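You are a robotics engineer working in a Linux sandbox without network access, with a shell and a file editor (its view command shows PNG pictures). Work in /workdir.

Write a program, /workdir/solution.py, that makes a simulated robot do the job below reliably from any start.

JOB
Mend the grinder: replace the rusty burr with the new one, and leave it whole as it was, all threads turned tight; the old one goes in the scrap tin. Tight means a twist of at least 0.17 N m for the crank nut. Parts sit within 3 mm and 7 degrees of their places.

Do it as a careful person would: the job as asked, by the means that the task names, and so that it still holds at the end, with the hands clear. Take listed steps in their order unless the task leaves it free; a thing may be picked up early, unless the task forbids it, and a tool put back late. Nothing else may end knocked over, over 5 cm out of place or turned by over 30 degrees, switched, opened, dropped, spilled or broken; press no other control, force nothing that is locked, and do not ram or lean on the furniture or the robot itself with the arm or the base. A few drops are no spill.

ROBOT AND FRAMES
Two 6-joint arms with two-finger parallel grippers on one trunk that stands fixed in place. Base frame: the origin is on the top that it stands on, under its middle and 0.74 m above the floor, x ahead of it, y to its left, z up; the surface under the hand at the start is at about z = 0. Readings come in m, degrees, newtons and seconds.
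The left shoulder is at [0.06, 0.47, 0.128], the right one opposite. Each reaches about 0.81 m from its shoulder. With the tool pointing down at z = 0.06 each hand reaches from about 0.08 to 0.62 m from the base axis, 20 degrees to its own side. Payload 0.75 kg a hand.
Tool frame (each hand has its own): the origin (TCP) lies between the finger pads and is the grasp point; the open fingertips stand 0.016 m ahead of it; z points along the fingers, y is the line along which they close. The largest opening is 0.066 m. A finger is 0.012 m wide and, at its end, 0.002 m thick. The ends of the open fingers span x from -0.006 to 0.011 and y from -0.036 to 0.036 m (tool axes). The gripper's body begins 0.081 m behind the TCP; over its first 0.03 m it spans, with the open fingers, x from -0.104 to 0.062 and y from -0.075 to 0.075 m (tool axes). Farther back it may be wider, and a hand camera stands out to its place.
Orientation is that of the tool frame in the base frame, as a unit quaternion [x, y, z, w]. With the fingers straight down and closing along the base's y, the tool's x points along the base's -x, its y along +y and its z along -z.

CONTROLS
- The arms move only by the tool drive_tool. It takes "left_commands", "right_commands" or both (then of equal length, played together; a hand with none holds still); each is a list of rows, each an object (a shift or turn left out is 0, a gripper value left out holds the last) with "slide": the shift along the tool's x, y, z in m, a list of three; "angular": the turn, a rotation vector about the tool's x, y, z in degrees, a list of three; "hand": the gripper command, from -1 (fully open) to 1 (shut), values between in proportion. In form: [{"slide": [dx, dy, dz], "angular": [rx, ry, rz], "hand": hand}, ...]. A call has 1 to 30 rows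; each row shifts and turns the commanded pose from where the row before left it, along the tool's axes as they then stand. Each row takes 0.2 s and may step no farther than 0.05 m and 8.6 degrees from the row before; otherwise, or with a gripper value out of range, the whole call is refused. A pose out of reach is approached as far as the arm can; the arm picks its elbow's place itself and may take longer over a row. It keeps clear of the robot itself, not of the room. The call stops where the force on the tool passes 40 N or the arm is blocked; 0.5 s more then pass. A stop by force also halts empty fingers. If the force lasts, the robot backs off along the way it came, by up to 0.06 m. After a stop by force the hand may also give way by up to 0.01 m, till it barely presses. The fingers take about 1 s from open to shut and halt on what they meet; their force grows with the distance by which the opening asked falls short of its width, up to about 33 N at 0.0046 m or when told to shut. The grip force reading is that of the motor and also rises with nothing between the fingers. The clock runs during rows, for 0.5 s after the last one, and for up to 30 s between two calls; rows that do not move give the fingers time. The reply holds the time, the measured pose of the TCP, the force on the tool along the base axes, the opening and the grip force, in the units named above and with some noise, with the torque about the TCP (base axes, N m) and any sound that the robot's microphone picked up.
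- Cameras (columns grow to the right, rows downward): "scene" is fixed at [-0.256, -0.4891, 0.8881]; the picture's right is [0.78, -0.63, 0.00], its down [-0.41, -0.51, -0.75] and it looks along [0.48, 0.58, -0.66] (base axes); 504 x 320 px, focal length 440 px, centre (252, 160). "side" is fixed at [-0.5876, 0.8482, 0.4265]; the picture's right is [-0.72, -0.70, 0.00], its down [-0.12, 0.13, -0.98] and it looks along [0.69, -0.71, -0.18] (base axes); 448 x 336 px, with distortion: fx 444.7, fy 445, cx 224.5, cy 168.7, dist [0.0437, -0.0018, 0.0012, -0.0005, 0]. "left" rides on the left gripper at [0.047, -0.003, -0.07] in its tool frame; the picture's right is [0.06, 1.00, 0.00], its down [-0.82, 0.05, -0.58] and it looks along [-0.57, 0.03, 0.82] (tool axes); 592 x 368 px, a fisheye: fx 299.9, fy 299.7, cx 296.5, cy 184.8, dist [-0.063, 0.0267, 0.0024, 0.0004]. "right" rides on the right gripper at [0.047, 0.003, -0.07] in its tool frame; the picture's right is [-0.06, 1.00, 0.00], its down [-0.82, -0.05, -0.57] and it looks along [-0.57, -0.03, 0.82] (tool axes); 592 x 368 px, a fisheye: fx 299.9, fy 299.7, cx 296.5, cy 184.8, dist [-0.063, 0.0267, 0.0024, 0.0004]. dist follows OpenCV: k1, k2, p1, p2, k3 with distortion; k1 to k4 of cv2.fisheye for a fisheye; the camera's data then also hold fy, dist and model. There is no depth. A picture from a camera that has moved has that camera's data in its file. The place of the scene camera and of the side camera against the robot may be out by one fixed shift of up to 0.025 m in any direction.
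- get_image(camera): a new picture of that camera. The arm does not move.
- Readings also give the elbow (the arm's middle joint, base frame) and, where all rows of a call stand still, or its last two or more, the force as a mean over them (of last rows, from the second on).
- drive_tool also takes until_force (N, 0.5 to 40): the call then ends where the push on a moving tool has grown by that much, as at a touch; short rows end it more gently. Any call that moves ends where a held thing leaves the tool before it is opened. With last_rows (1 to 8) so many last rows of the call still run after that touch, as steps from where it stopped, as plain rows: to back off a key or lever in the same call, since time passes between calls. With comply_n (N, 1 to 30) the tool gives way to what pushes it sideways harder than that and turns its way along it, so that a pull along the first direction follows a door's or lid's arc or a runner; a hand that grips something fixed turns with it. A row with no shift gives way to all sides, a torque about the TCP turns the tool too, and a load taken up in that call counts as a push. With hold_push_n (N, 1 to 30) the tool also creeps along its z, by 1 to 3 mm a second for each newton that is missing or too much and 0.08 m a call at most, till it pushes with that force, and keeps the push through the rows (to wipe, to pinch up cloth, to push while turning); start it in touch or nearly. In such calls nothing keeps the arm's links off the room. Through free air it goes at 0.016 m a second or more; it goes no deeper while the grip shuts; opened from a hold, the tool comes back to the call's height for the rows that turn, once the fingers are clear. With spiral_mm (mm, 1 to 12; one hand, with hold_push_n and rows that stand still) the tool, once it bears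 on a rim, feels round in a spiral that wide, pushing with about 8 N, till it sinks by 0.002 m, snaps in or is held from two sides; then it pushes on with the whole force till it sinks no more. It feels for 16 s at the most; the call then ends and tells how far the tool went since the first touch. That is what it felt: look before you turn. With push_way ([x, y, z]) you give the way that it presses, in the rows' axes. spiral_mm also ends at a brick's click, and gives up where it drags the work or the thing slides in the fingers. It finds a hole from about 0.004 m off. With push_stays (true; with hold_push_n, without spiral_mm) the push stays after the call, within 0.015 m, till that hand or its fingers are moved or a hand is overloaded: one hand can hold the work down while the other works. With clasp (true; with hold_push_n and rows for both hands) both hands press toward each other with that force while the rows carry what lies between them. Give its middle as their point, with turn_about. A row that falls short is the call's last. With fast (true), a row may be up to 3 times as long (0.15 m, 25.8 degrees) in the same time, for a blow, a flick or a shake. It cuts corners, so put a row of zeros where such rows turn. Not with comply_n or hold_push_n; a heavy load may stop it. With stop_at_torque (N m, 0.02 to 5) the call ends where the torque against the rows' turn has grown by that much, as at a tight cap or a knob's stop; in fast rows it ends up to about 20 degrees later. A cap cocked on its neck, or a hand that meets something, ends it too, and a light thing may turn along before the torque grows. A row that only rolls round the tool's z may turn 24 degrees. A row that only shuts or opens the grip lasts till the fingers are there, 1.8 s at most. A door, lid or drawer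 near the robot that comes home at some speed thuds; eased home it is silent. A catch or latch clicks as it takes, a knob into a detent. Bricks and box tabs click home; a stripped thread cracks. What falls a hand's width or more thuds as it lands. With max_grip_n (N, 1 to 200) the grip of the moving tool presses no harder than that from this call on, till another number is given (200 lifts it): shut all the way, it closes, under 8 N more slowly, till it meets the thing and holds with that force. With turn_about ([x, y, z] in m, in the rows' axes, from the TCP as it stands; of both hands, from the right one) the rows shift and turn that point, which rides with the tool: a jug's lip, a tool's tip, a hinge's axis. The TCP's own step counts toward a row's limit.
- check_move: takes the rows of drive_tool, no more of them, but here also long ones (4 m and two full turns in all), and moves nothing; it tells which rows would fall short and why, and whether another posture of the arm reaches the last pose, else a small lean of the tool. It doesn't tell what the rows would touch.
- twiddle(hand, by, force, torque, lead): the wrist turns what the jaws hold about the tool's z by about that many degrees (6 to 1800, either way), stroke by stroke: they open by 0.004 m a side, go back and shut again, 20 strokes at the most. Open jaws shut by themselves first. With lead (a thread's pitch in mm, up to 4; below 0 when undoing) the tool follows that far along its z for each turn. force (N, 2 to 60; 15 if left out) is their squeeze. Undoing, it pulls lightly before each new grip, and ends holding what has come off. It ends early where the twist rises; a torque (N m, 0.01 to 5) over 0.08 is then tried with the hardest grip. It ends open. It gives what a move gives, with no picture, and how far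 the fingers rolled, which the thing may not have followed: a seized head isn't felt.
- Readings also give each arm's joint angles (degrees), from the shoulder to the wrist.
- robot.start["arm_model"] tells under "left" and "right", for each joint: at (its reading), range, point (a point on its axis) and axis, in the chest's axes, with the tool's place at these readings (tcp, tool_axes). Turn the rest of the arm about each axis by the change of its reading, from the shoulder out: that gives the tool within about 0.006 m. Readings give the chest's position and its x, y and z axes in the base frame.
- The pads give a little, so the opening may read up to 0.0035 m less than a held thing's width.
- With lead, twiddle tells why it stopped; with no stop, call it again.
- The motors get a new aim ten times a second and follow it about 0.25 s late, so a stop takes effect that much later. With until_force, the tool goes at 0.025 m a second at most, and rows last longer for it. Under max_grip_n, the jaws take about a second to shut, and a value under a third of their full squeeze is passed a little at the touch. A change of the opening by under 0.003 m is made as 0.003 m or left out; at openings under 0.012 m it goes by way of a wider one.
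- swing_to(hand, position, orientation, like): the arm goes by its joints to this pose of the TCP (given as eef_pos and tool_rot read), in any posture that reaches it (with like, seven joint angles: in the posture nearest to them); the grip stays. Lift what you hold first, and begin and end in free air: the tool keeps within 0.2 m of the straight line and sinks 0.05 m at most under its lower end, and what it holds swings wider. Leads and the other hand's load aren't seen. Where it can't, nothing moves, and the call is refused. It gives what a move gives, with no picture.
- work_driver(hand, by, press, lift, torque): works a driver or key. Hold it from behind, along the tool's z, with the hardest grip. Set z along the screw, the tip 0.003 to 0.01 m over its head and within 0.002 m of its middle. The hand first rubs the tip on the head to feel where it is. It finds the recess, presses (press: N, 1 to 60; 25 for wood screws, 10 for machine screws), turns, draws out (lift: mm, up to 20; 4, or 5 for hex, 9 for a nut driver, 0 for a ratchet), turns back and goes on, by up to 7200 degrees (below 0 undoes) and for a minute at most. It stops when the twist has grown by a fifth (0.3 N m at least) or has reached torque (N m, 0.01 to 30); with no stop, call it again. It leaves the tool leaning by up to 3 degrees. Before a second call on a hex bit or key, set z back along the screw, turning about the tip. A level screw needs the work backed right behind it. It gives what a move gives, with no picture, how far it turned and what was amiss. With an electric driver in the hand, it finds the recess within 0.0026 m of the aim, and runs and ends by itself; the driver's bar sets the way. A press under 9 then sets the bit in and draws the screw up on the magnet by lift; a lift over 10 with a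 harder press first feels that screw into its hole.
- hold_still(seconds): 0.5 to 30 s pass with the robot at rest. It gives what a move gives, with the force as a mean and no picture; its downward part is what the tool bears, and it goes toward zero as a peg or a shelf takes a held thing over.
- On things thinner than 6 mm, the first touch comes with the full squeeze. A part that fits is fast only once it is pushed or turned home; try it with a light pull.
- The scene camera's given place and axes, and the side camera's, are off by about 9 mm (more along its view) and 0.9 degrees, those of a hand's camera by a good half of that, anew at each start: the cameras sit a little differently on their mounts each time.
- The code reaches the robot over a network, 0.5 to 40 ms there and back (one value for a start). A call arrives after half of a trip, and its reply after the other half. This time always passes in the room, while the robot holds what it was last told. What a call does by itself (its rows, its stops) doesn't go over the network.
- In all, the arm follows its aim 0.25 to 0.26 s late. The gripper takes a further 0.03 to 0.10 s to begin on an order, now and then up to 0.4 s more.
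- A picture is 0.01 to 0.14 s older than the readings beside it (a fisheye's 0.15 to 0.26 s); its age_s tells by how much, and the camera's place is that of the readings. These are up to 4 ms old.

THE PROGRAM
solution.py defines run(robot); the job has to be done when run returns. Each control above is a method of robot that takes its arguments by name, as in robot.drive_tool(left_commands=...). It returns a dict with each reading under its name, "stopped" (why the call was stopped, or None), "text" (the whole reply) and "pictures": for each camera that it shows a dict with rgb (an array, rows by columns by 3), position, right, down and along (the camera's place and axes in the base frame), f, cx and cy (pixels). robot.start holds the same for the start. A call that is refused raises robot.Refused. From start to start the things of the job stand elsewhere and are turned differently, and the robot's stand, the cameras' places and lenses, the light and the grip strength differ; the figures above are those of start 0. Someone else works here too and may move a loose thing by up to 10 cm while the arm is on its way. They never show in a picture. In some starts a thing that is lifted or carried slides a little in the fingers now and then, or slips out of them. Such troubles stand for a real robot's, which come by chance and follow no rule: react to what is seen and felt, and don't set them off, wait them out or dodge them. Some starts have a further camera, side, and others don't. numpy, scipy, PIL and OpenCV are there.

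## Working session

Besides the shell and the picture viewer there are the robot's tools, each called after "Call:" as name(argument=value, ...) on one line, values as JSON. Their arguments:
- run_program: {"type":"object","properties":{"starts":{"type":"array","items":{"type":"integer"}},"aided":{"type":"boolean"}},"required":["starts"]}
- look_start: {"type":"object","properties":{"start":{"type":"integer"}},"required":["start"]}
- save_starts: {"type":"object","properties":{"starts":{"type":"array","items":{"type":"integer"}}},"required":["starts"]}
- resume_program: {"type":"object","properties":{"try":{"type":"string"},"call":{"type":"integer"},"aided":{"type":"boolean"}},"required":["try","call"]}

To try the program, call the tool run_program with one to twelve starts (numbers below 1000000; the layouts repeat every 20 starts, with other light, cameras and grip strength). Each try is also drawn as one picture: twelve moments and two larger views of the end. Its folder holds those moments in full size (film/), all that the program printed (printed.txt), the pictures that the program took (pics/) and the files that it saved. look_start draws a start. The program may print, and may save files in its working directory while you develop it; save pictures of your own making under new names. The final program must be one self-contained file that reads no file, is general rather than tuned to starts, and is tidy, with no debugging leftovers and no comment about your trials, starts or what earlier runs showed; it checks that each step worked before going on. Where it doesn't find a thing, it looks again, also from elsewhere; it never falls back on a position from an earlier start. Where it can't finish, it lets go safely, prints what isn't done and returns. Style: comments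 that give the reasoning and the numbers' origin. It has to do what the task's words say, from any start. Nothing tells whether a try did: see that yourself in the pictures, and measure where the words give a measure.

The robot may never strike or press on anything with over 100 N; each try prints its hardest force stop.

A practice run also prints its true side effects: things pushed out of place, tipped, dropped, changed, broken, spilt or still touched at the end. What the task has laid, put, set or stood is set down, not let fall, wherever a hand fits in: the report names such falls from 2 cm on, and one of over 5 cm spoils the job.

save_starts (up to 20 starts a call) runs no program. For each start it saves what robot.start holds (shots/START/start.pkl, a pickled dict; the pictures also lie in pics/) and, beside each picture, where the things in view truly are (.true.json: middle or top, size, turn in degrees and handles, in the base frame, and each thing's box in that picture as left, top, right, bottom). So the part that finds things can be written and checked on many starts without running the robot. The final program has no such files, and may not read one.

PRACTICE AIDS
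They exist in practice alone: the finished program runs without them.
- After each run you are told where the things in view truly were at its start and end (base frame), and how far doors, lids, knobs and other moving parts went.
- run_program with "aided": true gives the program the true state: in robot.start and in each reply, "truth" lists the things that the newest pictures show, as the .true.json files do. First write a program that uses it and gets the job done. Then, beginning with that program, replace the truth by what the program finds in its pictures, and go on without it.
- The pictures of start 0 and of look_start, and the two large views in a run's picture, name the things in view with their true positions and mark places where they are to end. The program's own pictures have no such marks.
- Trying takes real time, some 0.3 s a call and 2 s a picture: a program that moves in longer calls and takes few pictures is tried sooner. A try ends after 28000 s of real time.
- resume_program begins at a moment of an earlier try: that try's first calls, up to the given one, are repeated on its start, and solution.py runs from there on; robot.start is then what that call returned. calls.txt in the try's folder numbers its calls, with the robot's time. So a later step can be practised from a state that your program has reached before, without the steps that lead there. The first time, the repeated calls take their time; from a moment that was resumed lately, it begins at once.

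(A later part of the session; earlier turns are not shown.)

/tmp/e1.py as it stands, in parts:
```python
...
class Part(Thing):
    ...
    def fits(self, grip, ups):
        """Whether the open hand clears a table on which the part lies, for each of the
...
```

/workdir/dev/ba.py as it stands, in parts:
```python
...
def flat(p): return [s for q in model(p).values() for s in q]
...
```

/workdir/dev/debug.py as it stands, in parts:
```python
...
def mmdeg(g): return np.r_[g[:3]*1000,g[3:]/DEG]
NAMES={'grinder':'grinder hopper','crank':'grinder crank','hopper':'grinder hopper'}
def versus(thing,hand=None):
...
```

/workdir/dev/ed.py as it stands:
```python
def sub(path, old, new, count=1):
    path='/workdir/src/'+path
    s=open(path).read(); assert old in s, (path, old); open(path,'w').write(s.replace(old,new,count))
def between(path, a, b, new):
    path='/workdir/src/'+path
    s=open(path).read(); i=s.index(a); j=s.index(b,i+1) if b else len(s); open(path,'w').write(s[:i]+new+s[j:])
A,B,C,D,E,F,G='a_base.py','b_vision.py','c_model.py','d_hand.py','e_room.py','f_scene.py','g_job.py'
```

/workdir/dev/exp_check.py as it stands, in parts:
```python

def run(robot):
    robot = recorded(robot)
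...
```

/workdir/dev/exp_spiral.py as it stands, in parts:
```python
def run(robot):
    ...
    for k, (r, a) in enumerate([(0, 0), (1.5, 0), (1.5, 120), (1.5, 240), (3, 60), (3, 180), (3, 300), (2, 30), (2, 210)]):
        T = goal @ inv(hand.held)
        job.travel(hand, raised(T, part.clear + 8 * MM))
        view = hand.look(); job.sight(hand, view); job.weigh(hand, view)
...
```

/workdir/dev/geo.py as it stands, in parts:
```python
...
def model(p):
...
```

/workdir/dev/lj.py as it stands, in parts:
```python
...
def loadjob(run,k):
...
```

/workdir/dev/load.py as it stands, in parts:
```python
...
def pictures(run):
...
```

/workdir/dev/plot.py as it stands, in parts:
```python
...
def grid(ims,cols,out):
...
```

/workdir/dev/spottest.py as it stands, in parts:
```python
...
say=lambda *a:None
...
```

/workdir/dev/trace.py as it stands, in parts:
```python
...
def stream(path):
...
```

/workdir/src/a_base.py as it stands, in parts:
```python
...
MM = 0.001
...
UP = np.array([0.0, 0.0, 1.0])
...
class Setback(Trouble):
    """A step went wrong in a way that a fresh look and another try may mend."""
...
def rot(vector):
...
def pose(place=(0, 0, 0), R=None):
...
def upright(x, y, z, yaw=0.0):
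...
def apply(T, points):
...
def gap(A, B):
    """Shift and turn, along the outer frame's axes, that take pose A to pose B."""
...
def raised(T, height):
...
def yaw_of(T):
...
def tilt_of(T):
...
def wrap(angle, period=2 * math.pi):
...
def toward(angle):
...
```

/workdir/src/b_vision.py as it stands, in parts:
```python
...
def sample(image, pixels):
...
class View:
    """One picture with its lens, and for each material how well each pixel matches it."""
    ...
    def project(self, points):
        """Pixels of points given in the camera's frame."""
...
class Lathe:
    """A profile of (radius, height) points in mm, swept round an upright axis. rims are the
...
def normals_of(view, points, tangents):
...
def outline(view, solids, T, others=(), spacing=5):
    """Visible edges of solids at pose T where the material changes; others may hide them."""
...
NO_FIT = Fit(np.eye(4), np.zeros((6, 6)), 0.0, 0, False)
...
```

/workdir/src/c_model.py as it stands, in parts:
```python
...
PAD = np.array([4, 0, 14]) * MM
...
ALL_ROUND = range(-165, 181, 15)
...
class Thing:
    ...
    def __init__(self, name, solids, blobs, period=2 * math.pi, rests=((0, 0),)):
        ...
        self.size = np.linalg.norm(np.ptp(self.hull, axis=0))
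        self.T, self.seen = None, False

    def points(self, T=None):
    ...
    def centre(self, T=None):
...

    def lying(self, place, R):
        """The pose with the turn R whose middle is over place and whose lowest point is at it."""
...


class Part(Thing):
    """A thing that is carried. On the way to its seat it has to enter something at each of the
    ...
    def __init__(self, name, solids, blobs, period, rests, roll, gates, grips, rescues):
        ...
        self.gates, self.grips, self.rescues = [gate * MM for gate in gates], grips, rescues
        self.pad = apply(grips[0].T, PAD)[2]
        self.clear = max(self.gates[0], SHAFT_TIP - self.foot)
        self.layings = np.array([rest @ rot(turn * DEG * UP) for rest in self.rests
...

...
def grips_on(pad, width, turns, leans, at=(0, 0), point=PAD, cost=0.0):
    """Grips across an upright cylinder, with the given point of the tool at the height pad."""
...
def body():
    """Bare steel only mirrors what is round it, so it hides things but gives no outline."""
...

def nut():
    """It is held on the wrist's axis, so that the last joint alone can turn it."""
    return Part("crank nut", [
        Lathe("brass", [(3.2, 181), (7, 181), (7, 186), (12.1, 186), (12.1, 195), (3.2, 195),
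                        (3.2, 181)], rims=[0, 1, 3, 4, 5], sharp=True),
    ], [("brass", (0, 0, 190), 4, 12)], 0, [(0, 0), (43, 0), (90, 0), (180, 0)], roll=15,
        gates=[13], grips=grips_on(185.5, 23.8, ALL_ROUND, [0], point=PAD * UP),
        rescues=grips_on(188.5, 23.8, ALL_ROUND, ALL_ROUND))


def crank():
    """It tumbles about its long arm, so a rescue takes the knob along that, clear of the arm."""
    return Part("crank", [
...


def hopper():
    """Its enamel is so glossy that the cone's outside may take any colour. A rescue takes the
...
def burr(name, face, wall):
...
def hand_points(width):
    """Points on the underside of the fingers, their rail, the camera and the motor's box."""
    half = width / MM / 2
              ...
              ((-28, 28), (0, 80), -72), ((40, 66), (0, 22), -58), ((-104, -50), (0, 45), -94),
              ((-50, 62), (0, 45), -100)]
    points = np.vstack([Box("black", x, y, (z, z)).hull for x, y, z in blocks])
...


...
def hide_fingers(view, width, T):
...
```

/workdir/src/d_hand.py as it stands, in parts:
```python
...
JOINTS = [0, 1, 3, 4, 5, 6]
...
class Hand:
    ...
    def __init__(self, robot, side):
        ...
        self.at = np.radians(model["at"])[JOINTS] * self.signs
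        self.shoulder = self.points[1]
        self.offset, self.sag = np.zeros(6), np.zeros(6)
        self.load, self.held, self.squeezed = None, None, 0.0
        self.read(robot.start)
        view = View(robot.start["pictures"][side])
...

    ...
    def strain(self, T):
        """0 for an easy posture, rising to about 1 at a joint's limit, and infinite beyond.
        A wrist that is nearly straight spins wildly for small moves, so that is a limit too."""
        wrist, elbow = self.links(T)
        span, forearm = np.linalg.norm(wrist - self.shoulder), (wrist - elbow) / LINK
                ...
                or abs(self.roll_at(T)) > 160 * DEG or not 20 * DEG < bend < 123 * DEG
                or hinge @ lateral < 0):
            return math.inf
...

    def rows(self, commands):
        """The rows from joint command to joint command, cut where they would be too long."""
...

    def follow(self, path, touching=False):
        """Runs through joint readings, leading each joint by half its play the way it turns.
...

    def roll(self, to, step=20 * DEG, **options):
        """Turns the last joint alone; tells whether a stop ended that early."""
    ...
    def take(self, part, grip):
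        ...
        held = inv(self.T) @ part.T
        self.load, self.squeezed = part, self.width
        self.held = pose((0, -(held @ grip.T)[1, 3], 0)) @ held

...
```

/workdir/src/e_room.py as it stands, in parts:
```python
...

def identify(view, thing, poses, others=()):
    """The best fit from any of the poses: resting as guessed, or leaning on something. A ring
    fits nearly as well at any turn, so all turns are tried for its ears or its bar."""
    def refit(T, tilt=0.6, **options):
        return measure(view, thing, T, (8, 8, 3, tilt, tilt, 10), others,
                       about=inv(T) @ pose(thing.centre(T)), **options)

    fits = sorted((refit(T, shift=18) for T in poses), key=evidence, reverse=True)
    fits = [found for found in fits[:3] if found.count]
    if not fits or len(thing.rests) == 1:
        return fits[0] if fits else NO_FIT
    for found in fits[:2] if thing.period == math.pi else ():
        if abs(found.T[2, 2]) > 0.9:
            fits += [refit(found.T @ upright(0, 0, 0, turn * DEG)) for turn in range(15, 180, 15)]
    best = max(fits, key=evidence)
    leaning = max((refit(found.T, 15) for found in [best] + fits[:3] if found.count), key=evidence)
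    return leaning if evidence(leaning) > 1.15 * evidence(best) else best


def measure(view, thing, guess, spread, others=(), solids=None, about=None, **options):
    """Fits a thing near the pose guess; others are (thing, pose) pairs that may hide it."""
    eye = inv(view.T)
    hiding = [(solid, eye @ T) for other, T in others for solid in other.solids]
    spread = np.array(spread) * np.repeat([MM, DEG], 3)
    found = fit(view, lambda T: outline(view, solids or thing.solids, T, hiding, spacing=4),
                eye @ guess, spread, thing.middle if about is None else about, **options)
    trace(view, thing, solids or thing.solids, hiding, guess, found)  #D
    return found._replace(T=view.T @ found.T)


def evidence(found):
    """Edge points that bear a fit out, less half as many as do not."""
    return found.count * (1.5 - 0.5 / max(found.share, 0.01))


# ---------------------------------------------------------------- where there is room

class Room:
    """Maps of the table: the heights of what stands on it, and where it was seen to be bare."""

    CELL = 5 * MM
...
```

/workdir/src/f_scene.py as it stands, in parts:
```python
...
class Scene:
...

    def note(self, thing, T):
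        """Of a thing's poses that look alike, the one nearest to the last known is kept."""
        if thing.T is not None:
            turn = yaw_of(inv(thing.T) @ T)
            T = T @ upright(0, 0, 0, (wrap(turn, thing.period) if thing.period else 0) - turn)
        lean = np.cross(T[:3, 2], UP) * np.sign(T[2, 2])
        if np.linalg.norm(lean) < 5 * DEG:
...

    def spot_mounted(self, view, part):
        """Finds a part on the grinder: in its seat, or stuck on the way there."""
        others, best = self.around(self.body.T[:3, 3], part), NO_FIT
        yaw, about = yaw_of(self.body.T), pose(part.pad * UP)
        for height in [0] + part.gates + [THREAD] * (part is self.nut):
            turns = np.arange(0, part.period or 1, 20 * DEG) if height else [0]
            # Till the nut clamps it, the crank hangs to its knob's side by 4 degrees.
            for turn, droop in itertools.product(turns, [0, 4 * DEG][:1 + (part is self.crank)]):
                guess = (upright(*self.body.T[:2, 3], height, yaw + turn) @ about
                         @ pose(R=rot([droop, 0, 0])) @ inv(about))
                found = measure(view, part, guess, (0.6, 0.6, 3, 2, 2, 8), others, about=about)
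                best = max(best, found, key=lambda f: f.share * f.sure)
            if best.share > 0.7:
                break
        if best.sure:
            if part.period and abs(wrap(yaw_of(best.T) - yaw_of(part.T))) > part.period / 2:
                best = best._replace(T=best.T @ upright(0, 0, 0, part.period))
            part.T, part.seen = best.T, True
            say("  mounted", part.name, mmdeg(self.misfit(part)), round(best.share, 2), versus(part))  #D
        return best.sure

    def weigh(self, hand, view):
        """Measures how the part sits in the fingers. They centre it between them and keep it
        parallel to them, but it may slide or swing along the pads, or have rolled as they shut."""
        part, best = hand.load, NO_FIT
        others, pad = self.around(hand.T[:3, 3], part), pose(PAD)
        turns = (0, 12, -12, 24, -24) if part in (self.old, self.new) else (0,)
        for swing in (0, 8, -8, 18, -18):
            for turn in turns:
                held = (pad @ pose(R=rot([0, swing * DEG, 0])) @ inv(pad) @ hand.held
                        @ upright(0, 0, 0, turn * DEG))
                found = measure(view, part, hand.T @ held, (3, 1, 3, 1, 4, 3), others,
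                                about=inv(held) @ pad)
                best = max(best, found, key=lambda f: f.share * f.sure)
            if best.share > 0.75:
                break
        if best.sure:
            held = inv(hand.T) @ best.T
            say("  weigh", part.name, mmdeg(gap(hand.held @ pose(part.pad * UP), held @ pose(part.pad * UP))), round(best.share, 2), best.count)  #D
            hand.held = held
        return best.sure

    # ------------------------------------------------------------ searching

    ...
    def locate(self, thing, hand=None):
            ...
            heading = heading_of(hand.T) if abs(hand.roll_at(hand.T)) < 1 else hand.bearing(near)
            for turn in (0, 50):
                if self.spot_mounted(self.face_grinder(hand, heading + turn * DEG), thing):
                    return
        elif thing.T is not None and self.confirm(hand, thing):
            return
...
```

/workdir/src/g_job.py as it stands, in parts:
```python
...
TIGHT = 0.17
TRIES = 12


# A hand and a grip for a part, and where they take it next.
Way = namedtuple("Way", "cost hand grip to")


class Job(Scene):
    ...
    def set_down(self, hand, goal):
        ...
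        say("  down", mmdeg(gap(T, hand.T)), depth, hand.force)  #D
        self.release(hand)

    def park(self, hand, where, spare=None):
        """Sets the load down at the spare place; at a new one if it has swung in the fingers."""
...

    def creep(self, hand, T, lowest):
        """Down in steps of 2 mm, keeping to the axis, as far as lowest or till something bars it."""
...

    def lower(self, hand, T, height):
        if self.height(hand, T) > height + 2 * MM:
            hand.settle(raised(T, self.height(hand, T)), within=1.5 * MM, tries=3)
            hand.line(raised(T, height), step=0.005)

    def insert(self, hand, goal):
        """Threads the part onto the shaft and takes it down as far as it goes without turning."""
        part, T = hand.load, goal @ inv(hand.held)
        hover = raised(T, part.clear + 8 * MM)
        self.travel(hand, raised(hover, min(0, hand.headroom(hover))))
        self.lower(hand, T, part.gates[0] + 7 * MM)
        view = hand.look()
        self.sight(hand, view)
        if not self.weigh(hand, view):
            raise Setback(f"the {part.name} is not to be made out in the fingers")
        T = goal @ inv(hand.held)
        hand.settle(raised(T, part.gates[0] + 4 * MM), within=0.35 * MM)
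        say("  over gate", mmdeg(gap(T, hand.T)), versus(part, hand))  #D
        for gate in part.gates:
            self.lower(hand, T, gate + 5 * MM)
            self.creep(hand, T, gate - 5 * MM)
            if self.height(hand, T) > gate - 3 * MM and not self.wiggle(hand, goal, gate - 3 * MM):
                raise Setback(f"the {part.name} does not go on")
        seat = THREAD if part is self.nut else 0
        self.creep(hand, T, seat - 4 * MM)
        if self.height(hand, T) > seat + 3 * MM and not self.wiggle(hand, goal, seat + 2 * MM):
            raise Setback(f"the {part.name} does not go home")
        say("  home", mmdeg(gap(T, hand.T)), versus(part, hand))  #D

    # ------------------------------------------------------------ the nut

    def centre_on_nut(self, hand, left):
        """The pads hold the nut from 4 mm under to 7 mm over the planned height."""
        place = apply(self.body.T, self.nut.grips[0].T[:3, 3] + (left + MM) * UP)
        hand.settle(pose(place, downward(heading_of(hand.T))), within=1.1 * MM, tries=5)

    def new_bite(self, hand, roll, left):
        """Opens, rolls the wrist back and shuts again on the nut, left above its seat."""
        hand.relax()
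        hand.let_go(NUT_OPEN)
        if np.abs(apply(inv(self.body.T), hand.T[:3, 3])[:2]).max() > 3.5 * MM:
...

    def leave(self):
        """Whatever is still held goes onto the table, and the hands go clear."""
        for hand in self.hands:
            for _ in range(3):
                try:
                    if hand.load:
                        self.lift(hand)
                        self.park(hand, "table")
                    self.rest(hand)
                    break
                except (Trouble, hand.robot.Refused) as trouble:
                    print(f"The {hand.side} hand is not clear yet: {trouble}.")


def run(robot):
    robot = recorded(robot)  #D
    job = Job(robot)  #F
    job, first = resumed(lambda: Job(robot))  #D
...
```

```bash
cd /workdir && cat > dev/turnset.py <<'EOF'
import sys; sys.path.insert(0,'/workdir/dev')
from lj import *
S=[]
for d in sorted(glob.glob('/workdir/runs/02[456]_*')):
    run=d.split('/')[-1]
    try: job=loadjob(run,1)
    except Exception: continue
    P=pictures(run); by={}
    for f in stream(d+'/fits.pkl'):
        if f['name'] in ('hopper','new burr','rusty burr') and f['pic'] and f['count']: by.setdefault((f['pic'],f['name']),[]).append(f)
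    for (p,name),fs in by.items():
        f=max(fs,key=lambda f:f['count']*(1.5-0.5/max(f['share'],.01)))
        tr={t['name']:t for t in P[p][3] or []}; t=tr.get(NAMES.get(name,name))
        T=f['cam']@f['T']; part={'hopper':job.hopper,'new burr':job.new,'rusty burr':job.old}[name]
        if not t or 'centre' not in t or t.get('tilt',0)>6 or f['share']<0.55 or f['count']<40 or tilt_of(T)>12*DEG or np.linalg.norm(part.centre(T)-t['centre'])>0.015 or abs(np.linalg.det(T)-1)>1e-3: continue
        side=P[p][1]; hand=job.hands[side=='right']; w=P[p][2][side+'_gripper_width']
        where='hand' if P[p][2][side+'_gripper_force']>10 else 'mounted' if np.hypot(*(T[:2,3]-job.body.T[:2,3]))<0.02 else 'table'
        on=[n for n,k in (('crank','grinder crank'),('nut','crank nut')) if k in tr and tr[k].get('centre',[0,0,0])[2]>0.17] if where=='mounted' else []
        S.append(dict(run=run,pic=p,name=name,picture=P[p][0],width=w,eye=hand.eye,cam=f['cam'],T=T,yaw=(t['yaw']+90)*DEG,where=where,on=on,body=job.body.T,count=f['count']))
pickle.dump(S,open('/workdir/dev/turnset.pkl','wb'))
from collections import Counter
print(Counter((s['name'],s['where']) for s in S))
print(Counter((s['name'],s['where']) for s in S if abs(wrap(yaw_of(s['T'])-s['yaw'],math.pi))>8*DEG))
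EOF
python3 dev/turnset.py; cat > dev/turntest.py <<'EOF'
import sys; sys.path.insert(0,'/workdir/dev')
from lj import *
from collections import Counter
S=pickle.load(open('/workdir/dev/turnset.pkl','rb'))
parts={'hopper':hopper(),'new burr':burr('new burr','steel','mirror'),'rusty burr':burr('rusty burr','rust','rust')}; BODY=body(); ON={'crank':crank(),'nut':nut()}
turns=np.arange(0,180,3)*DEG
out=[]
for s in S:
    v=View(s['picture']); v.T=s['cam']; hide_fingers(v,s['width'],inv(s['eye'])); p=parts[s['name']]; eye=inv(v.T); T=s['T']
    marks=[x for x in p.solids if isinstance(x,Box)]
    hid=[(x,eye@T) for x in p.solids if x not in marks]+[(x,eye@s['body']) for t in [BODY]*(s['where']=='mounted')+[ON[n] for n in s['on']] for x in t.solids]
    rows=[]
    for turn in turns:
        e=outline(v,marks,eye@T@upright(0,0,0,turn),hid,3)
        if not len(e.pixels): rows.append(np.zeros((0,3))); continue
        k=np.arange(-2,2.1,1); c=[]
        for n in (e.normals,e.normals[:,::-1]*(1,-1)):
            rgb=sample(v.rgb,e.pixels[:,None]+k[None,:,None]*n[:,None])
            c.append(np.linalg.norm(rgb[:,2:]-rgb[:,:-2],axis=2).max(1)/(rgb.mean((1,2))+20))
        X=e.points-(eye@T)[:3,3]; move=np.cross((eye@T)[:3,2],X); d=v.project(e.points+1e-4*move)-e.pixels; d/=np.linalg.norm(d,axis=1,keepdims=True)
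        rows.append(np.c_[c[0],c[1],np.abs((d*e.normals).sum(1))])
    out.append((dict(run=s['run'],pic=s['pic'],name=s['name'],where=s['where'],count=s['count'],true=wrap(s['yaw']-yaw_of(T),math.pi)),rows))
pickle.dump(out,open('/workdir/dev/turnrows.pkl','wb'))
EOF
time python3 dev/turntest.py
```

```text
Counter({('new burr', 'table'): 148, ('hopper', 'hand'): 107, ('hopper', 'table'): 92, ('rusty burr', 'hand'): 63, ('rusty burr', 'table'): 56, ('new burr', 'hand'): 44, ('hopper', 'mounted'): 38, ('new burr', 'mounted'): 21, ('rusty burr', 'mounted'): 2})
Counter({('new burr', 'table'): 13, ('hopper', 'hand'): 4, ('hopper', 'mounted'): 4, ('hopper', 'table'): 1, ('rusty burr', 'mounted'): 1})
real	1m59.473s
user	1m52.604s
sys	0m1.203s
```

```bash
cd /workdir && cat > dev/turnscore.py <<'EOF'
import pickle,numpy as np,math
from collections import Counter
O=pickle.load(open('/workdir/dev/turnrows.pkl','rb')); DEG=math.pi/180
turns=np.arange(0,180,3)*DEG
def ev(f,tag,show=False):
    bad=[];err=[];marg=[]
    for s,rows in O:
        sc=np.array([f(r) if len(r) else 0 for r in rows]); e=(turns-s['true']+math.pi/2)%math.pi-math.pi/2
        k=sc.argmax(); err.append(e[k]/DEG)
        if abs(e[k])>7*DEG: bad.append((s['name'],s['where'])); show and print('   ',s,round(e[k]/DEG),sc.max().round(2),sc[np.abs(e)<7*DEG].max().round(2))
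    print(tag,len(bad),dict(Counter(bad)))
if __name__=='__main__':
  for cap in (0.2,0.4,0.8):
    for base in (0,0.08):
        ev(lambda r:(np.minimum(r[:,0],cap)-base).sum(),f'plain {cap} {base}')
        ev(lambda r:(np.clip(r[:,0]-r[:,1],-cap,cap)-base).sum(),f'dir {cap} {base}')
        ev(lambda r:((np.clip(r[:,0]-r[:,1],-cap,cap)-base)*r[:,2]).sum(),f'dir radial {cap} {base}')
        ev(lambda r:((np.clip(r[:,0]-r[:,1],-cap,cap)-base)*r[:,2]).sum()/np.sqrt(r[:,2].sum()+3),f'dir radial sqrt {cap} {base}')
EOF
python3 dev/turnscore.py
```

```text
plain 0.2 0 90 {('hopper', 'table'): 7, ('new burr', 'table'): 45, ('new burr', 'mounted'): 19, ('rusty burr', 'table'): 1, ('hopper', 'hand'): 5, ('hopper', 'mounted'): 10, ('rusty burr', 'mounted'): 2, ('new burr', 'hand'): 1}
dir 0.2 0 51 {('new burr', 'table'): 28, ('new burr', 'mounted'): 21, ('hopper', 'mounted'): 1, ('rusty burr', 'mounted'): 1}
dir radial 0.2 0 42 {('new burr', 'table'): 22, ('new burr', 'mounted'): 18, ('hopper', 'mounted'): 1, ('rusty burr', 'mounted'): 1}
dir radial sqrt 0.2 0 42 {('new burr', 'table'): 21, ('new burr', 'mounted'): 19, ('hopper', 'mounted'): 1, ('rusty burr', 'mounted'): 1}
plain 0.2 0.08 52 {('new burr', 'table'): 30, ('new burr', 'mounted'): 19, ('hopper', 'mounted'): 1, ('rusty burr', 'mounted'): 2}
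dir 0.2 0.08 48 {('new burr', 'table'): 25, ('new burr', 'mounted'): 21, ('hopper', 'mounted'): 1, ('rusty burr', 'mounted'): 1}
dir radial 0.2 0.08 46 {('new burr', 'table'): 25, ('new burr', 'mounted'): 19, ('hopper', 'mounted'): 1, ('rusty burr', 'mounted'): 1}
dir radial sqrt 0.2 0.08 45 {('new burr', 'table'): 25, ('new burr', 'mounted'): 18, ('hopper', 'mounted'): 1, ('rusty burr', 'mounted'): 1}
plain 0.4 0 59 {('new burr', 'table'): 31, ('new burr', 'mounted'): 21, ('hopper', 'mounted'): 5, ('rusty burr', 'mounted'): 2}
dir 0.4 0 51 {('new burr', 'table'): 27, ('new burr', 'mounted'): 21, ('hopper', 'mounted'): 1, ('rusty burr', 'mounted'): 2}
dir radial 0.4 0 44 {('new burr', 'table'): 23, ('new burr', 'mounted'): 19, ('hopper', 'mounted'): 1, ('rusty burr', 'mounted'): 1}
dir radial sqrt 0.4 0 44 {('new burr', 'table'): 23, ('new burr', 'mounted'): 19, ('hopper', 'mounted'): 1, ('rusty burr', 'mounted'): 1}
plain 0.4 0.08 44 {('new burr', 'table'): 21, ('new burr', 'mounted'): 21, ('rusty burr', 'mounted'): 2}
dir 0.4 0.08 48 {('new burr', 'table'): 25, ('new burr', 'mounted'): 21, ('hopper', 'mounted'): 1, ('rusty burr', 'mounted'): 1}
dir radial 0.4 0.08 45 {('new burr', 'table'): 24, ('new burr', 'mounted'): 19, ('hopper', 'mounted'): 1, ('rusty burr', 'mounted'): 1}
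dir radial sqrt 0.4 0.08 45 {('new burr', 'table'): 24, ('new burr', 'mounted'): 19, ('hopper', 'mounted'): 1, ('rusty burr', 'mounted'): 1}
plain 0.8 0 51 {('new burr', 'table'): 28, ('new burr', 'mounted'): 19, ('rusty burr', 'hand'): 2, ('rusty burr', 'mounted'): 2}
dir 0.8 0 47 {('new burr', 'table'): 25, ('new burr', 'mounted'): 19, ('rusty burr', 'hand'): 1, ('hopper', 'mounted'): 1, ('rusty burr', 'mounted'): 1}
dir radial 0.8 0 36 {('new burr', 'table'): 21, ('new burr', 'mounted'): 13, ('hopper', 'mounted'): 1, ('rusty burr', 'mounted'): 1}
dir radial sqrt 0.8 0 39 {('new burr', 'table'): 21, ('new burr', 'mounted'): 16, ('hopper', 'mounted'): 1, ('rusty burr', 'mounted'): 1}
plain 0.8 0.08 45 {('new burr', 'table'): 23, ('new burr', 'mounted'): 19, ('rusty burr', 'mounted'): 2, ('rusty burr', 'hand'): 1}
dir 0.8 0.08 46 {('new burr', 'table'): 24, ('new burr', 'mounted'): 19, ('rusty burr', 'hand'): 1, ('hopper', 'mounted'): 1, ('rusty burr', 'mounted'): 1}
dir radial 0.8 0.08 41 {('new burr', 'table'): 23, ('new burr', 'mounted'): 15, ('hopper', 'mounted'): 1, ('rusty burr', 'mounted'): 2}
dir radial sqrt 0.8 0.08 42 {('new burr', 'table'): 23, ('new burr', 'mounted'): 16, ('hopper', 'mounted'): 1, ('rusty burr', 'mounted'): 2}
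```

```bash
cd /workdir && python3 - <<'EOF'
import sys; sys.path.insert(0,'/workdir/dev')
from lj import *
from turnscore import O,turns
S=pickle.load(open('/workdir/dev/turnset.pkl','rb')); p=burr('new burr','steel','mirror')
ims=[]
for s,(d,rows) in zip(S,O):
    if (s['name'],s['where'])!=('new burr','table'): continue
    sc=np.array([(np.clip(r[:,0]-r[:,1],-0.8,0.8)*r[:,2]).sum() if len(r) else 0 for r in rows]); k=sc.argmax()
    if abs(wrap(turns[k]-d['true'],math.pi))>7*DEG:
        v=View(s['picture']); v.T=s['cam']; T=inv(v.T)@s['T']
        c=v.project(apply(T,[0,0,.108])); half=0.045*v.focal[0]/np.linalg.norm(apply(T,[0,0,.108])); N=228; sc_=N/2/half
        M=np.array([[-sc_,0,N/2+sc_*c[0]],[0,-sc_,N/2+sc_*c[1]]]); im=cv2.warpAffine(np.ascontiguousarray(s['picture']['rgb'][:,:,::-1]),M,(N,N),flags=cv2.INTER_CUBIC)
        for t,col in ((turns[k],(255,0,255)),(d['true'],(0,255,0))):
            for y in (-.028,.028):
                u=v.project(apply(T@upright(0,0,0,t),[0,y,.106])); cv2.circle(im,tuple(np.round(M@np.r_[u,1]).astype(int)),3,col,-1)
        cv2.putText(im,f"{s['run'][4:]} {s['pic']} n{s['count']} old{wrap(d['true'],math.pi)/DEG:.0f}",(2,12),0,0.42,(0,0,0),1); ims.append(im)
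grid(ims,7,'v/a.png')
EOF
```

```text
(no output)
```

View /workdir/v/a.png

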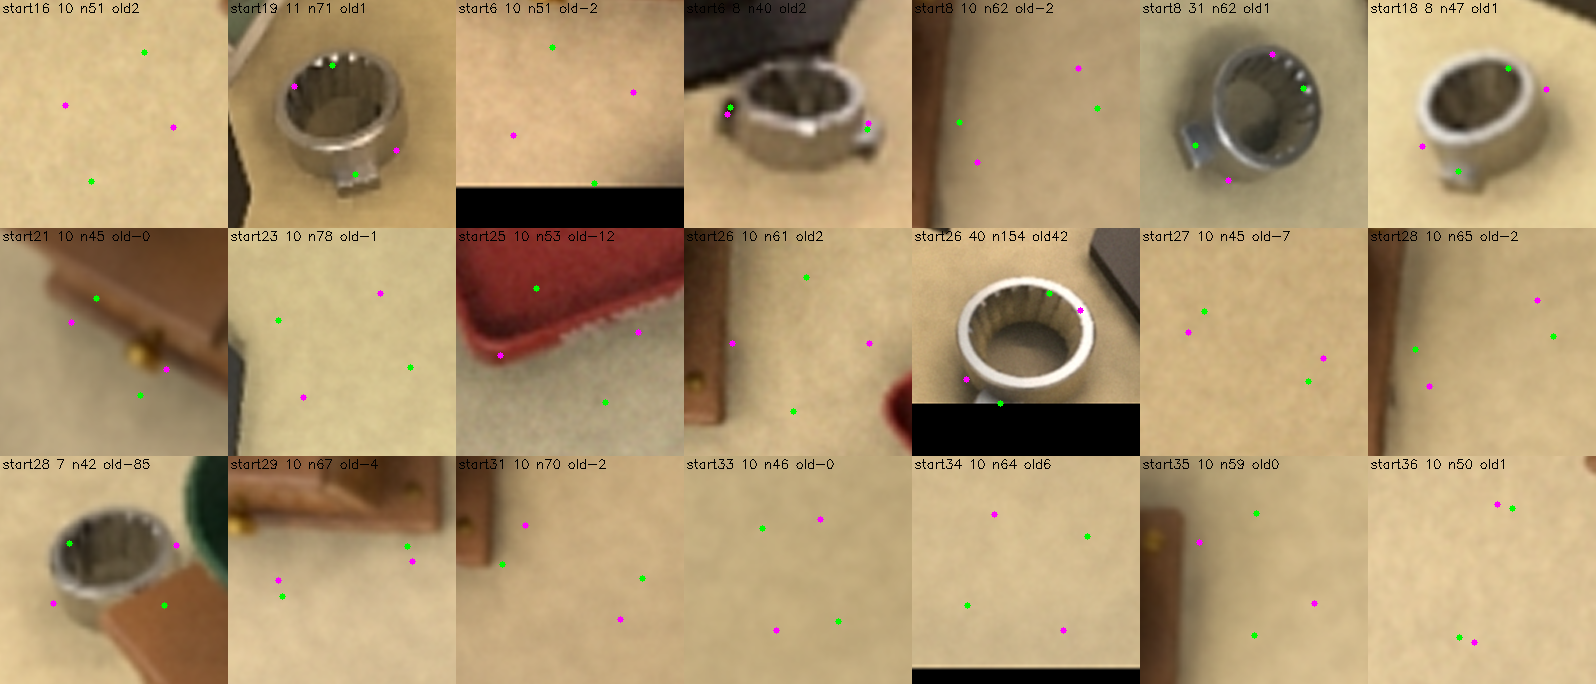

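```bash
cd /workdir && python3 - <<'EOF'
import sys; sys.path.insert(0,'/workdir/dev')
from turnscore import *
np.set_printoptions(precision=1,suppress=True,linewidth=200)
for cap,base in ((0.8,0),(0.5,0),(0.5,0.04)):
  G={}
  for s,rows in O:
    if s['pic']==10 and s['name']=='new burr' or s['where']=='mounted' and s['name']!='hopper': continue
    sc=np.array([((np.clip(r[:,0]-r[:,1],-cap,cap)-base)*r[:,2]).sum() if len(r) else 0 for r in rows]); e=(turns-s['true']+math.pi/2)%math.pi-math.pi/2
    k=sc.argmax(); far=np.abs((turns-turns[k]+math.pi/2)%math.pi-math.pi/2)>20*DEG
    G.setdefault((s['name'],s['where']),[]).append((abs(e[k])<7*DEG,sc[k],sc[k]/max(sc[far].max(),0.01),abs(e[k])/DEG,sc[k]-sc[np.abs(e)<5*DEG].max()))
  print(cap,base)
  for k,v in G.items():
    v=np.array(v); ok=v[:,0]>0
    print('  ',k,len(v),'score pct',np.percentile(v[ok,1],[0,5,25,50]),'ratio',np.percentile(v[ok,2],[0,5,25,50]),'err',v[ok,3].mean().round(1),'wrong',v[~ok][:,1:].round(1).tolist())
EOF
```

```text
0.8 0
   ('new burr', 'table') 124 score pct [0.3 0.5 1.3 2.6] ratio [1.1 1.7 3.4 4.8] err 1.4 wrong [[0.7, 2.5, 37.8, 0.5], [1.0, 1.8, 10.4, 0.2], [0.2, 1.1, 41.1, 0.1], [0.2, 2.1, 48.9, 0.1], [0.6, 1.5, 33.2, 0.2], [0.7, 1.5, 73.3, 0.4]]
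   ('hopper', 'hand') 107 score pct [17.7 24.4 31.5 37.9] ratio [1.3 2.9 4.6 6.1] err 0.6 wrong []
   ('hopper', 'table') 92 score pct [ 8.3  9.9 12.6 14.5] ratio [ 5.5  6.3 11.4 81.1] err 0.7 wrong []
   ('rusty burr', 'hand') 63 score pct [3.1 3.3 5.1 6.9] ratio [1.4 1.7 2.5 6.3] err 0.5 wrong []
   ('rusty burr', 'table') 56 score pct [1.3 1.7 2.6 3.1] ratio [ 2.3  3.5  8.3 17.7] err 0.5 wrong []
   ('new burr', 'hand') 44 score pct [ 2.3  3.2  5.4 11. ] ratio [2.  2.7 5.1 7.5] err 0.6 wrong []
   ('hopper', 'mounted') 38 score pct [11.4 12.7 15.  19.4] ratio [ 1.8  1.9  3.3 13.3] err 1.3 wrong [[21.8, 1.9, 7.4, 1.6]]
0.5 0
   ('new burr', 'table') 124 score pct [0.3 0.5 1.3 2.5] ratio [1.  1.7 3.3 5. ] err 1.4 wrong [[0.7, 2.5, 37.8, 0.5], [0.9, 1.6, 10.4, 0.2], [0.2, 1.1, 41.1, 0.1], [0.2, 2.1, 48.9, 0.1], [0.6, 1.4, 33.2, 0.2], [0.7, 1.5, 73.3, 0.4]]
   ('hopper', 'hand') 107 score pct [17.4 21.7 25.5 28.3] ratio [1.6 2.8 4.7 6.6] err 0.6 wrong []
   ('hopper', 'table') 92 score pct [ 8.3  9.8 12.  13.5] ratio [  5.2   6.5  10.7 136.7] err 0.7 wrong []
   ('rusty burr', 'hand') 63 score pct [3.1 3.3 4.8 6. ] ratio [1.3 1.8 2.9 6. ] err 0.5 wrong []
   ('rusty burr', 'table') 56 score pct [1.3 1.7 2.4 3. ] ratio [ 2.5  4.2  7.4 17.4] err 0.5 wrong []
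   ('new burr', 'hand') 44 score pct [2.3 3.2 5.1 8.6] ratio [2.7 3.2 5.2 7.1] err 0.6 wrong []
   ('hopper', 'mounted') 38 score pct [ 9.  10.1 12.3 14.8] ratio [ 1.7  1.9  3.3 14.8] err 1.2 wrong [[19.3, 1.7, 7.4, 1.0]]
0.5 0.04
   ('new burr', 'table') 124 score pct [-0.   0.2  0.7  1.7] ratio [-4.6  2.7 12.  62.7] err 1.3 wrong [[0.4, 36.9, 37.8, 0.4], [0.6, 1.6, 10.4, 0.1], [-0.1, -12.3, 35.1, 0.2], [-0.0, -3.3, 32.1, 0.0], [0.1, 1.1, 57.7, 0.1], [0.4, 2.2, 73.3, 0.4]]
   ('hopper', 'hand') 107 score pct [14.3 18.8 22.5 25.5] ratio [ 1.9  4.8 10.9 31. ] err 0.6 wrong []
   ('hopper', 'table') 92 score pct [ 6.4  8.  10.  11.5] ratio [  11.6   34.4  891.6 1098.9] err 0.7 wrong []
   ('rusty burr', 'hand') 63 score pct [2.  2.3 3.9 4.8] ratio [  1.4   2.7   5.2 199.2] err 0.5 wrong []
   ('rusty burr', 'table') 56 score pct [0.6 1.  1.7 2.3] ratio [  4.5  65.5 163.4 222.8] err 0.5 wrong []
   ('new burr', 'hand') 44 score pct [1.2 2.  4.  7.6] ratio [  5.8   9.2  31.7 142.7] err 0.6 wrong []
   ('hopper', 'mounted') 38 score pct [ 7.3  8.8 10.5 13. ] ratio [   1.9    2.     4.1 1027.8] err 1.2 wrong [[16.0, 1.9, 7.4, 0.9]]
```

```bash
cd /workdir && cp -r src src_v3 && python3 - <<'EOF'
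import sys; sys.path.insert(0,'/workdir/dev')
from ed import *
# ---- models
between(C,'def nut():','def crank():','''def nut():
    """It is held on the wrist's axis, so that the last joint alone can turn it."""
    return Part("crank nut", [
        Lathe("brass", [(3.2, 181), (7, 181), (7, 186), (12.05, 186), (12.7, 186.65),
                        (12.7, 194.35), (12.05, 195)], rims=range(1, 6)),
        Lathe("brass", [(12.05, 195), (3.2, 195), (3.2, 181)], sharp=True),
    ], [("brass", (0, 0, 190), 4, 12)], 0, [(0, 0), (43, 0), (90, 0), (180, 0)], roll=15,
        gates=[13], grips=grips_on(185.5, 23.8, ALL_ROUND, [0], point=PAD * UP),
        rescues=grips_on(188.5, 23.8, ALL_ROUND, ALL_ROUND))


''')
sub(C,'''        self.T, self.seen = None, False
''','''        self.T, self.seen, self.marks = None, False, []
''')
sub(C,'''        self.pad = apply(grips[0].T, PAD)[2]
''','''        self.marks = [solid for solid in solids if isinstance(solid, Box) and period == math.pi]
        self.pad = apply(grips[0].T, PAD)[2]
''')
sub(C,'''    """Points on the underside of the fingers, their rail, the camera and the motor's box."""''','''    """Points on the fingers, their rail, the camera, the motor's box and the wrist."""''')
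sub(C,'''              ((-50, 62), (0, 45), -100)]''','''              ((-50, 62), (0, 45), -100), ((-50, 62), (0, 45), -125), ((-45, 45), (0, 45), -150),
              ((-45, 45), (0, 45), -175)]''')
# ---- turn scan
between(E,'def identify(','def measure(','''def identify(view, thing, poses, others=()):
    """The best fit from any of the poses: resting as guessed, or leaning on something."""
    def refit(T, tilt=0.6, **options):
        return measure(view, thing, T, (8, 8, 3, tilt, tilt, 10), others,
                       about=inv(T) @ pose(thing.centre(T)), **options)

    fits = sorted((refit(T, shift=18) for T in poses), key=evidence, reverse=True)
    fits = [found for found in fits[:3] if found.count]
    if not fits or len(thing.rests) == 1:
        return fits[0] if fits else NO_FIT
    fits = [refit(turned(view, thing, found.T, others))
            if thing.marks and abs(found.T[2, 2]) > 0.9 else found for found in fits]
    best = max(fits, key=evidence)
    leaning = max((refit(found.T, 15) for found in fits), key=evidence)
    return leaning if evidence(leaning) > 1.15 * evidence(best) else best


def turned(view, part, T, others):
    """A ring fits nearly as well at any turn. So its marks, the ears or the bar, are turned till
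    those of their edges that a turn shifts meet the most contrast. In doubt the turn stays."""
    T, steps = inv(view.T) @ T, np.arange(-2, 3)[:, None]
    hiding = ([(solid, T) for solid in part.solids if solid not in part.marks]
              + [(solid, inv(view.T) @ P) for other, P in others for solid in other.solids])

    def contrast(pixels, across):
        rgb = sample(view.rgb, pixels[:, None] + steps * across[:, None])
        return np.linalg.norm(rgb[:, 2:] - rgb[:, :-2], axis=2).max(1) / (rgb.mean((1, 2)) + 20)

    def score(turn):
        edge = outline(view, part.marks, T @ upright(0, 0, 0, turn), hiding, spacing=3)
        if not len(edge.pixels):
            return 0.5 * (turn == 0)
        along = edge.normals[:, ::-1] * (1, -1)
        shifted = normals_of(view, edge.points, np.cross(T[:3, 2], edge.points - T[:3, 3]))[1]
        gain = np.clip(contrast(edge.pixels, edge.normals) - contrast(edge.pixels, along), -0.5, 0.5)
        return gain @ np.abs((shifted * along).sum(1)) + 0.5 * (turn == 0)

    return view.T @ T @ upright(0, 0, 0, max(np.arange(-90, 90, 3) * DEG, key=score))


''')
between(F,'    def spot_mounted(','    # ------------------------------------------------------------ searching','''    def spot_mounted(self, view, part):
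        """Finds a part on the grinder: in its seat, or stuck on the way there."""
        others, best = self.around(self.body.T[:3, 3], part), NO_FIT
        about = pose(part.pad * UP)

        def refit(T):
            return measure(view, part, T, (0.6, 0.6, 3, 2, 2, 8), others, about=about)

        for height in [0] + part.gates + [THREAD] * (part is self.nut):
            turns = range(0, 360, 20) if height and part is self.crank else [0]
            # Till the nut clamps it, the crank hangs to its knob's side by 4 degrees.
            for turn, droop in itertools.product(turns, [0, 4][:1 + (part is self.crank)]):
                found = refit(self.body.T @ upright(0, 0, height, turn * DEG) @ about
                              @ pose(R=rot([droop * DEG, 0, 0])) @ inv(about))
                # A burr that is right down has its ears in their slots.
                if found.count and part.marks and (height or part is self.hopper):
                    found = refit(turned(view, part, found.T, others))
                best = max(best, found, key=lambda f: f.share * f.sure)
            if best.share > 0.7:
                break
        if best.sure:
            part.T, part.seen = part.alike(best.T), True
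            say("  mounted", part.name, mmdeg(self.misfit(part)), round(best.share, 2), versus(part))  #D
        return best.sure

    def weigh(self, hand, view):
        """Measures how the part sits in the fingers. They centre it between them and keep it
        parallel to them, but it may slide or swing along the pads, or have rolled as they shut."""
        part, best = hand.load, NO_FIT
        others, pad = self.around(hand.T[:3, 3], part), hand.T @ pose(PAD)

        def refit(T, spread=(3, 1, 3, 1, 4, 3)):
            return measure(view, part, T, spread, others, about=inv(T) @ pad)

        for swing in (0, 8, -8, 18, -18):
            found = refit(pad @ pose(R=rot([0, swing * DEG, 0])) @ inv(pad) @ hand.T @ hand.held)
            if found.count and part.marks:
                found = refit(turned(view, part, found.T, others))
            best = max(best, found, key=lambda f: f.share * f.sure)
            if best.share > 0.75:
                break
        # A dark part shows poorly before the dark hopper. A clearer measure holds good then,
        # unless this picture speaks against it: a slip by 1.5 mm costs a share of 0.2 or more.
        if (best.share < hand.clearest - 0.15
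                and refit(hand.T @ hand.held, [0.02] * 6).share > max(0.5, best.share - 0.14)):
            say("  weigh", part.name, "[] as before", round(best.share, 2))  #D
            return True
        if best.sure:
            held = inv(hand.T) @ best.T
            say("  weigh", part.name, mmdeg(gap(hand.held @ pose(part.pad * UP), held @ pose(part.pad * UP))), round(best.share, 2), best.count)  #D
            hand.held, hand.clearest = held, best.share
        return best.sure

''')
between(F,'    def note(','        lean = np.cross','''    def note(self, thing, T):
        """A thing that seems to lie nearly flat does lie flat."""
        T = thing.alike(T)
''')
sub(C,'''    def lying(self, place, R):''','''    def alike(self, T):
        """Of the poses that look like T, the one nearest to the last known."""
        turn = 0 if self.T is None else yaw_of(inv(self.T) @ T)
        return T @ upright(0, 0, 0, (wrap(turn, self.period) if self.period else 0) - turn)

    def lying(self, place, R):''')
sub(F,'''            for turn in (0, 50):
                if self.spot_mounted(self.face_grinder(hand, heading + turn * DEG), thing):
                    return
''','''            # That it is not right in its seat is believed only after looks from three sides.
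            for turn in (0, 40, -40):
                view = self.face_grinder(hand, heading + turn * DEG)
                if self.spot_mounted(view, thing) and self.lies(thing) == "seat":
                    break
            if thing.seen:
                return
''')
# ---- hand
sub(D,'''        self.shoulder = self.points[1]
''','''        self.range = np.radians(model["range"])[JOINTS].T + [[DEG], [-DEG]]
        self.shoulder = self.points[1]
''')
sub(D,'''        self.load, self.held, self.squeezed = None, None, 0.0
''','''        self.load, self.held, self.squeezed, self.clearest = None, None, 0.0, 0.0
''')
sub(D,'''        self.load, self.squeezed = part, self.width
''','''        self.load, self.squeezed, self.clearest = part, self.width, 0.0
''')
sub(D,'''        A wrist that is nearly straight spins wildly for small moves, so that is a limit too."""''','''        A wrist that is nearly straight spins wildly for small moves, so that is a limit too.
        An arm that is folded up would bring a camera that looks back against its own base."""''')
sub(D,'''                or hinge @ lateral < 0):''','''                or hinge @ lateral < 0 or span < 0.26 and roll > 85 * DEG):''')
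between(D,'    def rows(','    def follow(','''    def rows(self, start, end):
        """The rows from one joint command to the next, halved till they are short enough."""
        step = gap(np.eye(4), inv(self.fk(start)[0]) @ self.fk(end)[0])
        most = 22 if np.array_equal(start[:5], end[:5]) else 8.4
        if np.linalg.norm(step[:3]) > 0.048 or np.linalg.norm(step[3:]) > most * DEG:
            return self.rows(start, (start + end) / 2) + self.rows((start + end) / 2, end)
        return [{"slide": step[:3].tolist(), "angular": (step[3:] / DEG).tolist()}]

    def send(self, commands, rest=0, **options):
        """Drives through joint commands and stands still for rest rows. Tells if it was stopped."""
        commands, stopped = np.clip(commands, *self.range), None
        rows = sum(map(self.rows, [self.command, *commands], commands), []) + [{}] * rest
        while rows and not stopped:
            call, rows = {self.side + "_commands": rows[:30]}, rows[30:]
            reply = self.read(self.robot.drive_tool(**call, **options))
            stopped = reply["stopped"] or "out of reach" in reply["text"] and "fell short"
        self.command = commands[-1]
        if stopped:
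            self.reset_command()
        if self.load and (abs(self.width - self.squeezed) > 5 * MM
                          or "left the tool" in (stopped or "")):
            part = self.load
            self.let_go()
            raise Setback(f"the {part.name} slipped out of the fingers")
        if stopped and not (options and "torque" in stopped):
            raise Setback(f"the {self.side} arm {stopped}")
        return bool(stopped)

''')
sub(D,'''    def roll(self, to''','''    def sink(self, drop, over=None):
        """A small step down. The heavy joints slide on evenly, as they need not turn back, while
        the light wrist steers toward the pose over. Tells how far the tool really sank."""
        now, J = self.fk(self.q + self.offset)
        step = np.linalg.solve(J, [0, 0, -drop, 0, 0, 0])
        if over is not None:
            step[3:] += 0.8 * np.linalg.solve(J[[0, 1, 5], 3:], gap(now, over)[[0, 1, 5]])
            sense = np.sign(step) * (np.abs(step) > 0.06 * DEG)
            lag = sense * (self.command - self.q - self.sag)
            step[3:] += (sense * np.clip(0.35 * PLAY - lag, 0, 0.8 * PLAY))[3:]
        self.send([self.command + step])
        return now[2, 3] - self.T[2, 3]

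    def roll(self, to''')
# ---- job
between(G,'        T = goal @ inv(hand.held)\n        hand.line(raised(T, 0.008)','        self.release(hand)\n\n    def park','''        self.creep(hand, goal @ inv(hand.held), 3 * MM, -12 * MM)
        say("  down", mmdeg(gap(goal @ inv(hand.held), hand.T)), hand.force)  #D
''')
between(G,'    def creep(','    # ------------------------------------------------------------ the nut','''    def lower(self, hand, T, height):
        if self.height(hand, T) > height + 2 * MM:
            hand.settle(raised(T, self.height(hand, T)), within=1.2 * MM, tries=3)
            hand.line(raised(T, height), step=0.005)

    def creep(self, hand, T, touch, lowest):
        """Sinks toward T's axis till the height lowest, or till the part bears on something, as
        it may near the height touch. The arm then trails, and pushes 0.5 N for each millimetre.
        From the touch on it is not steered, so that a chamfer can lead it."""
        self.lower(hand, T, touch + 8 * MM)
        behind, height = 0, self.height(hand, T)
        while height > lowest and behind < (6 * MM if height < touch + 4 * MM else 15 * MM):
            drop = MM if 0 < height - touch < 4.5 * MM and not behind else 2 * MM
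            sunk = hand.sink(drop, T if height > touch + 1.5 * MM else None)
            behind, height = 0 if sunk > 0.5 * drop else behind + drop - sunk, height - sunk
            say("    creep", mmdeg(gap(T, hand.T)), round(behind / MM, 1), hand.force)  #D
        return height

    def enter(self, hand, goal, touch, lowest, enough):
        """Creeps past the height touch. A part that lands on a rim sticks there, as the wrist is
        too soft to drag it; so it is lifted and tried a little aside. Tells where it went in."""
        for x, y, turn in PECKS:
            aim = pose((x, y, 0)) @ goal @ upright(0, 0, 0, turn)
            T = aim @ inv(hand.held)
            if x or y:
                say("    peck", x / MM, y / MM, turn / DEG)  #D
                up = raised(T, touch + 12 * MM)
                hand.line(raised(up, min(0, hand.headroom(up))), step=0.005, touching=True)
            height = self.creep(hand, T, touch, lowest)
            if height < enough:
                return aim
            if height > touch + 5 * MM:
                break
        raise Setback(f"the {hand.load.name} does not go on")

    def insert(self, hand, goal):
        """Threads the part onto the shaft and takes it down as far as it goes without turning."""
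        part, T = hand.load, goal @ inv(hand.held)
        hover = raised(T, part.clear + 14 * MM)
        self.travel(hand, raised(hover, min(0, hand.headroom(hover))))
        self.lower(hand, T, part.gates[0] + 14 * MM)
        view = hand.look()
        self.sight(hand, view)
        if not self.weigh(hand, view):
            raise Setback(f"the {part.name} is not to be made out in the fingers")
        say("  over gate", mmdeg(gap(goal @ inv(hand.held), hand.T)), versus(part, hand))  #D
        for gate in part.gates:
            goal = self.enter(hand, goal, gate, gate - 3.5 * MM, gate - 3.5 * MM)
        seat = THREAD if part is self.nut else 0
        self.enter(hand, goal, seat, seat - 4 * MM, seat + 3 * MM)
        say("  home", mmdeg(gap(goal @ inv(hand.held), hand.T)), versus(part, hand))  #D

''')
sub(G,'''TRIES = 12
''','''TRIES = 12
# A hole is found from about 1 mm off, so two rings of tries cover 3 mm; some are turned as well.
PECKS = [(0, 0, 0)] + [(*radius * MM * toward(angle * DEG)[:2], turn * (-1) ** i * DEG)
                       for radius, first, turn in ((1.2, 0, 0), (1.2, 60, 2), (2.3, 30, 0), (2.3, 90, 4))
                       for i, angle in enumerate(range(first, first + 360, 120))]
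''')
between(G,'    def leave(','def run(','''    def leave(self):
        """Whatever is still held goes onto the table, or else onto what is below it, and the
        hands go clear."""
        for hand, last in itertools.product(self.hands, (False, False, True)):
            try:
                if hand.load and last:
                    self.creep(hand, hand.T, 0, -hand.T[2, 3])
                    self.release(hand)
                elif hand.load:
                    self.lift(hand)
                    self.park(hand, "table")
                self.rest(hand)
            except (Trouble, hand.robot.Refused) as trouble:
                print(f"The {hand.side} hand is not clear yet: {trouble}.")


''')
EOF
python3 build.py dev && cat dev/spottest.py | head -30
```

```text
2073 lines
"""false and true sightings of each loose thing in all pictures of some runs"""
import sys,time; sys.path.insert(0,'/workdir/dev')
from load import *
from multiprocessing import Pool
cv2.setNumThreads(1)
say=lambda *a:None
import load; load.say=say
def loadjob(run,k):
    class U(pickle.Unpickler):
        def persistent_load(p,i): return None if i=='robot' else getattr(load,i[6:])
    n,old=U(open(f'/workdir/runs/{run}/ck{k}.pkl','rb')).load()
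    for a,b in zip(old.everything,[body(),tin(),nut(),crank(),hopper(),burr("rusty burr", "rust", "rust"), burr("new burr", "steel", "mirror")]):
        T,seen=a.T,a.seen; a.__dict__.update(b.__dict__); a.T,a.seen=T,seen
    return old
def one(run):
    job=loadjob(run,1); P=pictures(run); cams={}
    for f in stream(f'/workdir/runs/{run}/fits.pkl'): cams[f['pic']]=f['cam']
    out=[]
    for i in sorted(cams)[:int(sys.argv[3])]:
        if i==0: continue
        v=View(P[i][0]); v.T=cams[i]; h=job.hands[P[i][1]=='right']; hide_fingers(v,P[i][2][P[i][1]+'_gripper_width'],inv(h.eye))
        for th in [t for t in job.everything if t.name in sys.argv[2].split(',')]:
            keep=th.T; th.T=None; f=job.sighting(v,th); th.T=keep
            t=[t for t in P[i][3] if t['name']==NAMES.get(th.name,th.name)]
            c=np.array(t[0].get('centre',t[0].get('top'))) if t else None
            if f.count:
                ok=c is not None and np.linalg.norm((th.centre(f.T)-c)[:2])<0.03
                out.append(f"{run} {i} {th.name} {'ok ' if ok else 'FALSE'} {th.centre(f.T)} tilt {tilt_of(f.T)/DEG:.0f} yaw {yaw_of(f.T)/DEG:.0f}/{t[0]['yaw']+90 if t else 0} {f.share:.2f}/{f.count} d {np.linalg.norm(v.T[:3,3]-th.centre(f.T)):.2f} ev {evidence(f):.0f}")
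            elif c is not None and c[2]<0.06 and v.shows(v.project(apply(inv(v.T),c))[None],15)[0]: out.append(f"{run} {i} {th.name} missed d {np.linalg.norm(v.T[:3,3]-c):.2f}")
    return out
```

```bash
cd /workdir && python3 - <<'EOF'
import sys; sys.path.insert(0,'/workdir/dev')
from ed import *
sub(G,'''        self.lower(hand, T, touch + 8 * MM)
        behind, height''','''        behind, height''')
sub(G,'''            height = self.creep(hand, T, touch, lowest)
''','''            self.lower(hand, T, touch + 8 * MM)
            height = self.creep(hand, T, touch, lowest)
''')
sub(G,'''        self.creep(hand, goal @ inv(hand.held), 3 * MM, -12 * MM)
''','''        self.lower(hand, goal @ inv(hand.held), 10 * MM)
        self.creep(hand, goal @ inv(hand.held), 2 * MM, -12 * MM)
''')
sub(G,'self.creep(hand, hand.T, 0, -hand.T[2, 3])','self.creep(hand, hand.T, -hand.T[2, 3], -hand.T[2, 3])')
EOF
python3 build.py dev; cat > dev/brief.sh <<'EOF'
#!/bin/bash
# brief.sh NNN : one summary block per start
for d in /workdir/runs/$1_*; do echo "== $(basename $d) $(tail -1 $d/out.txt | cut -c1-60) pecks $(grep -c ' peck ' $d/out.txt) asbefore $(grep -c 'as before' $d/out.txt)"; grep -E "SETBACK|STOPPED|not tight|not weighed" $d/out.txt | cut -c1-150; done
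EOF
chmod +x dev/brief.sh
```

```text
2074 lines
```

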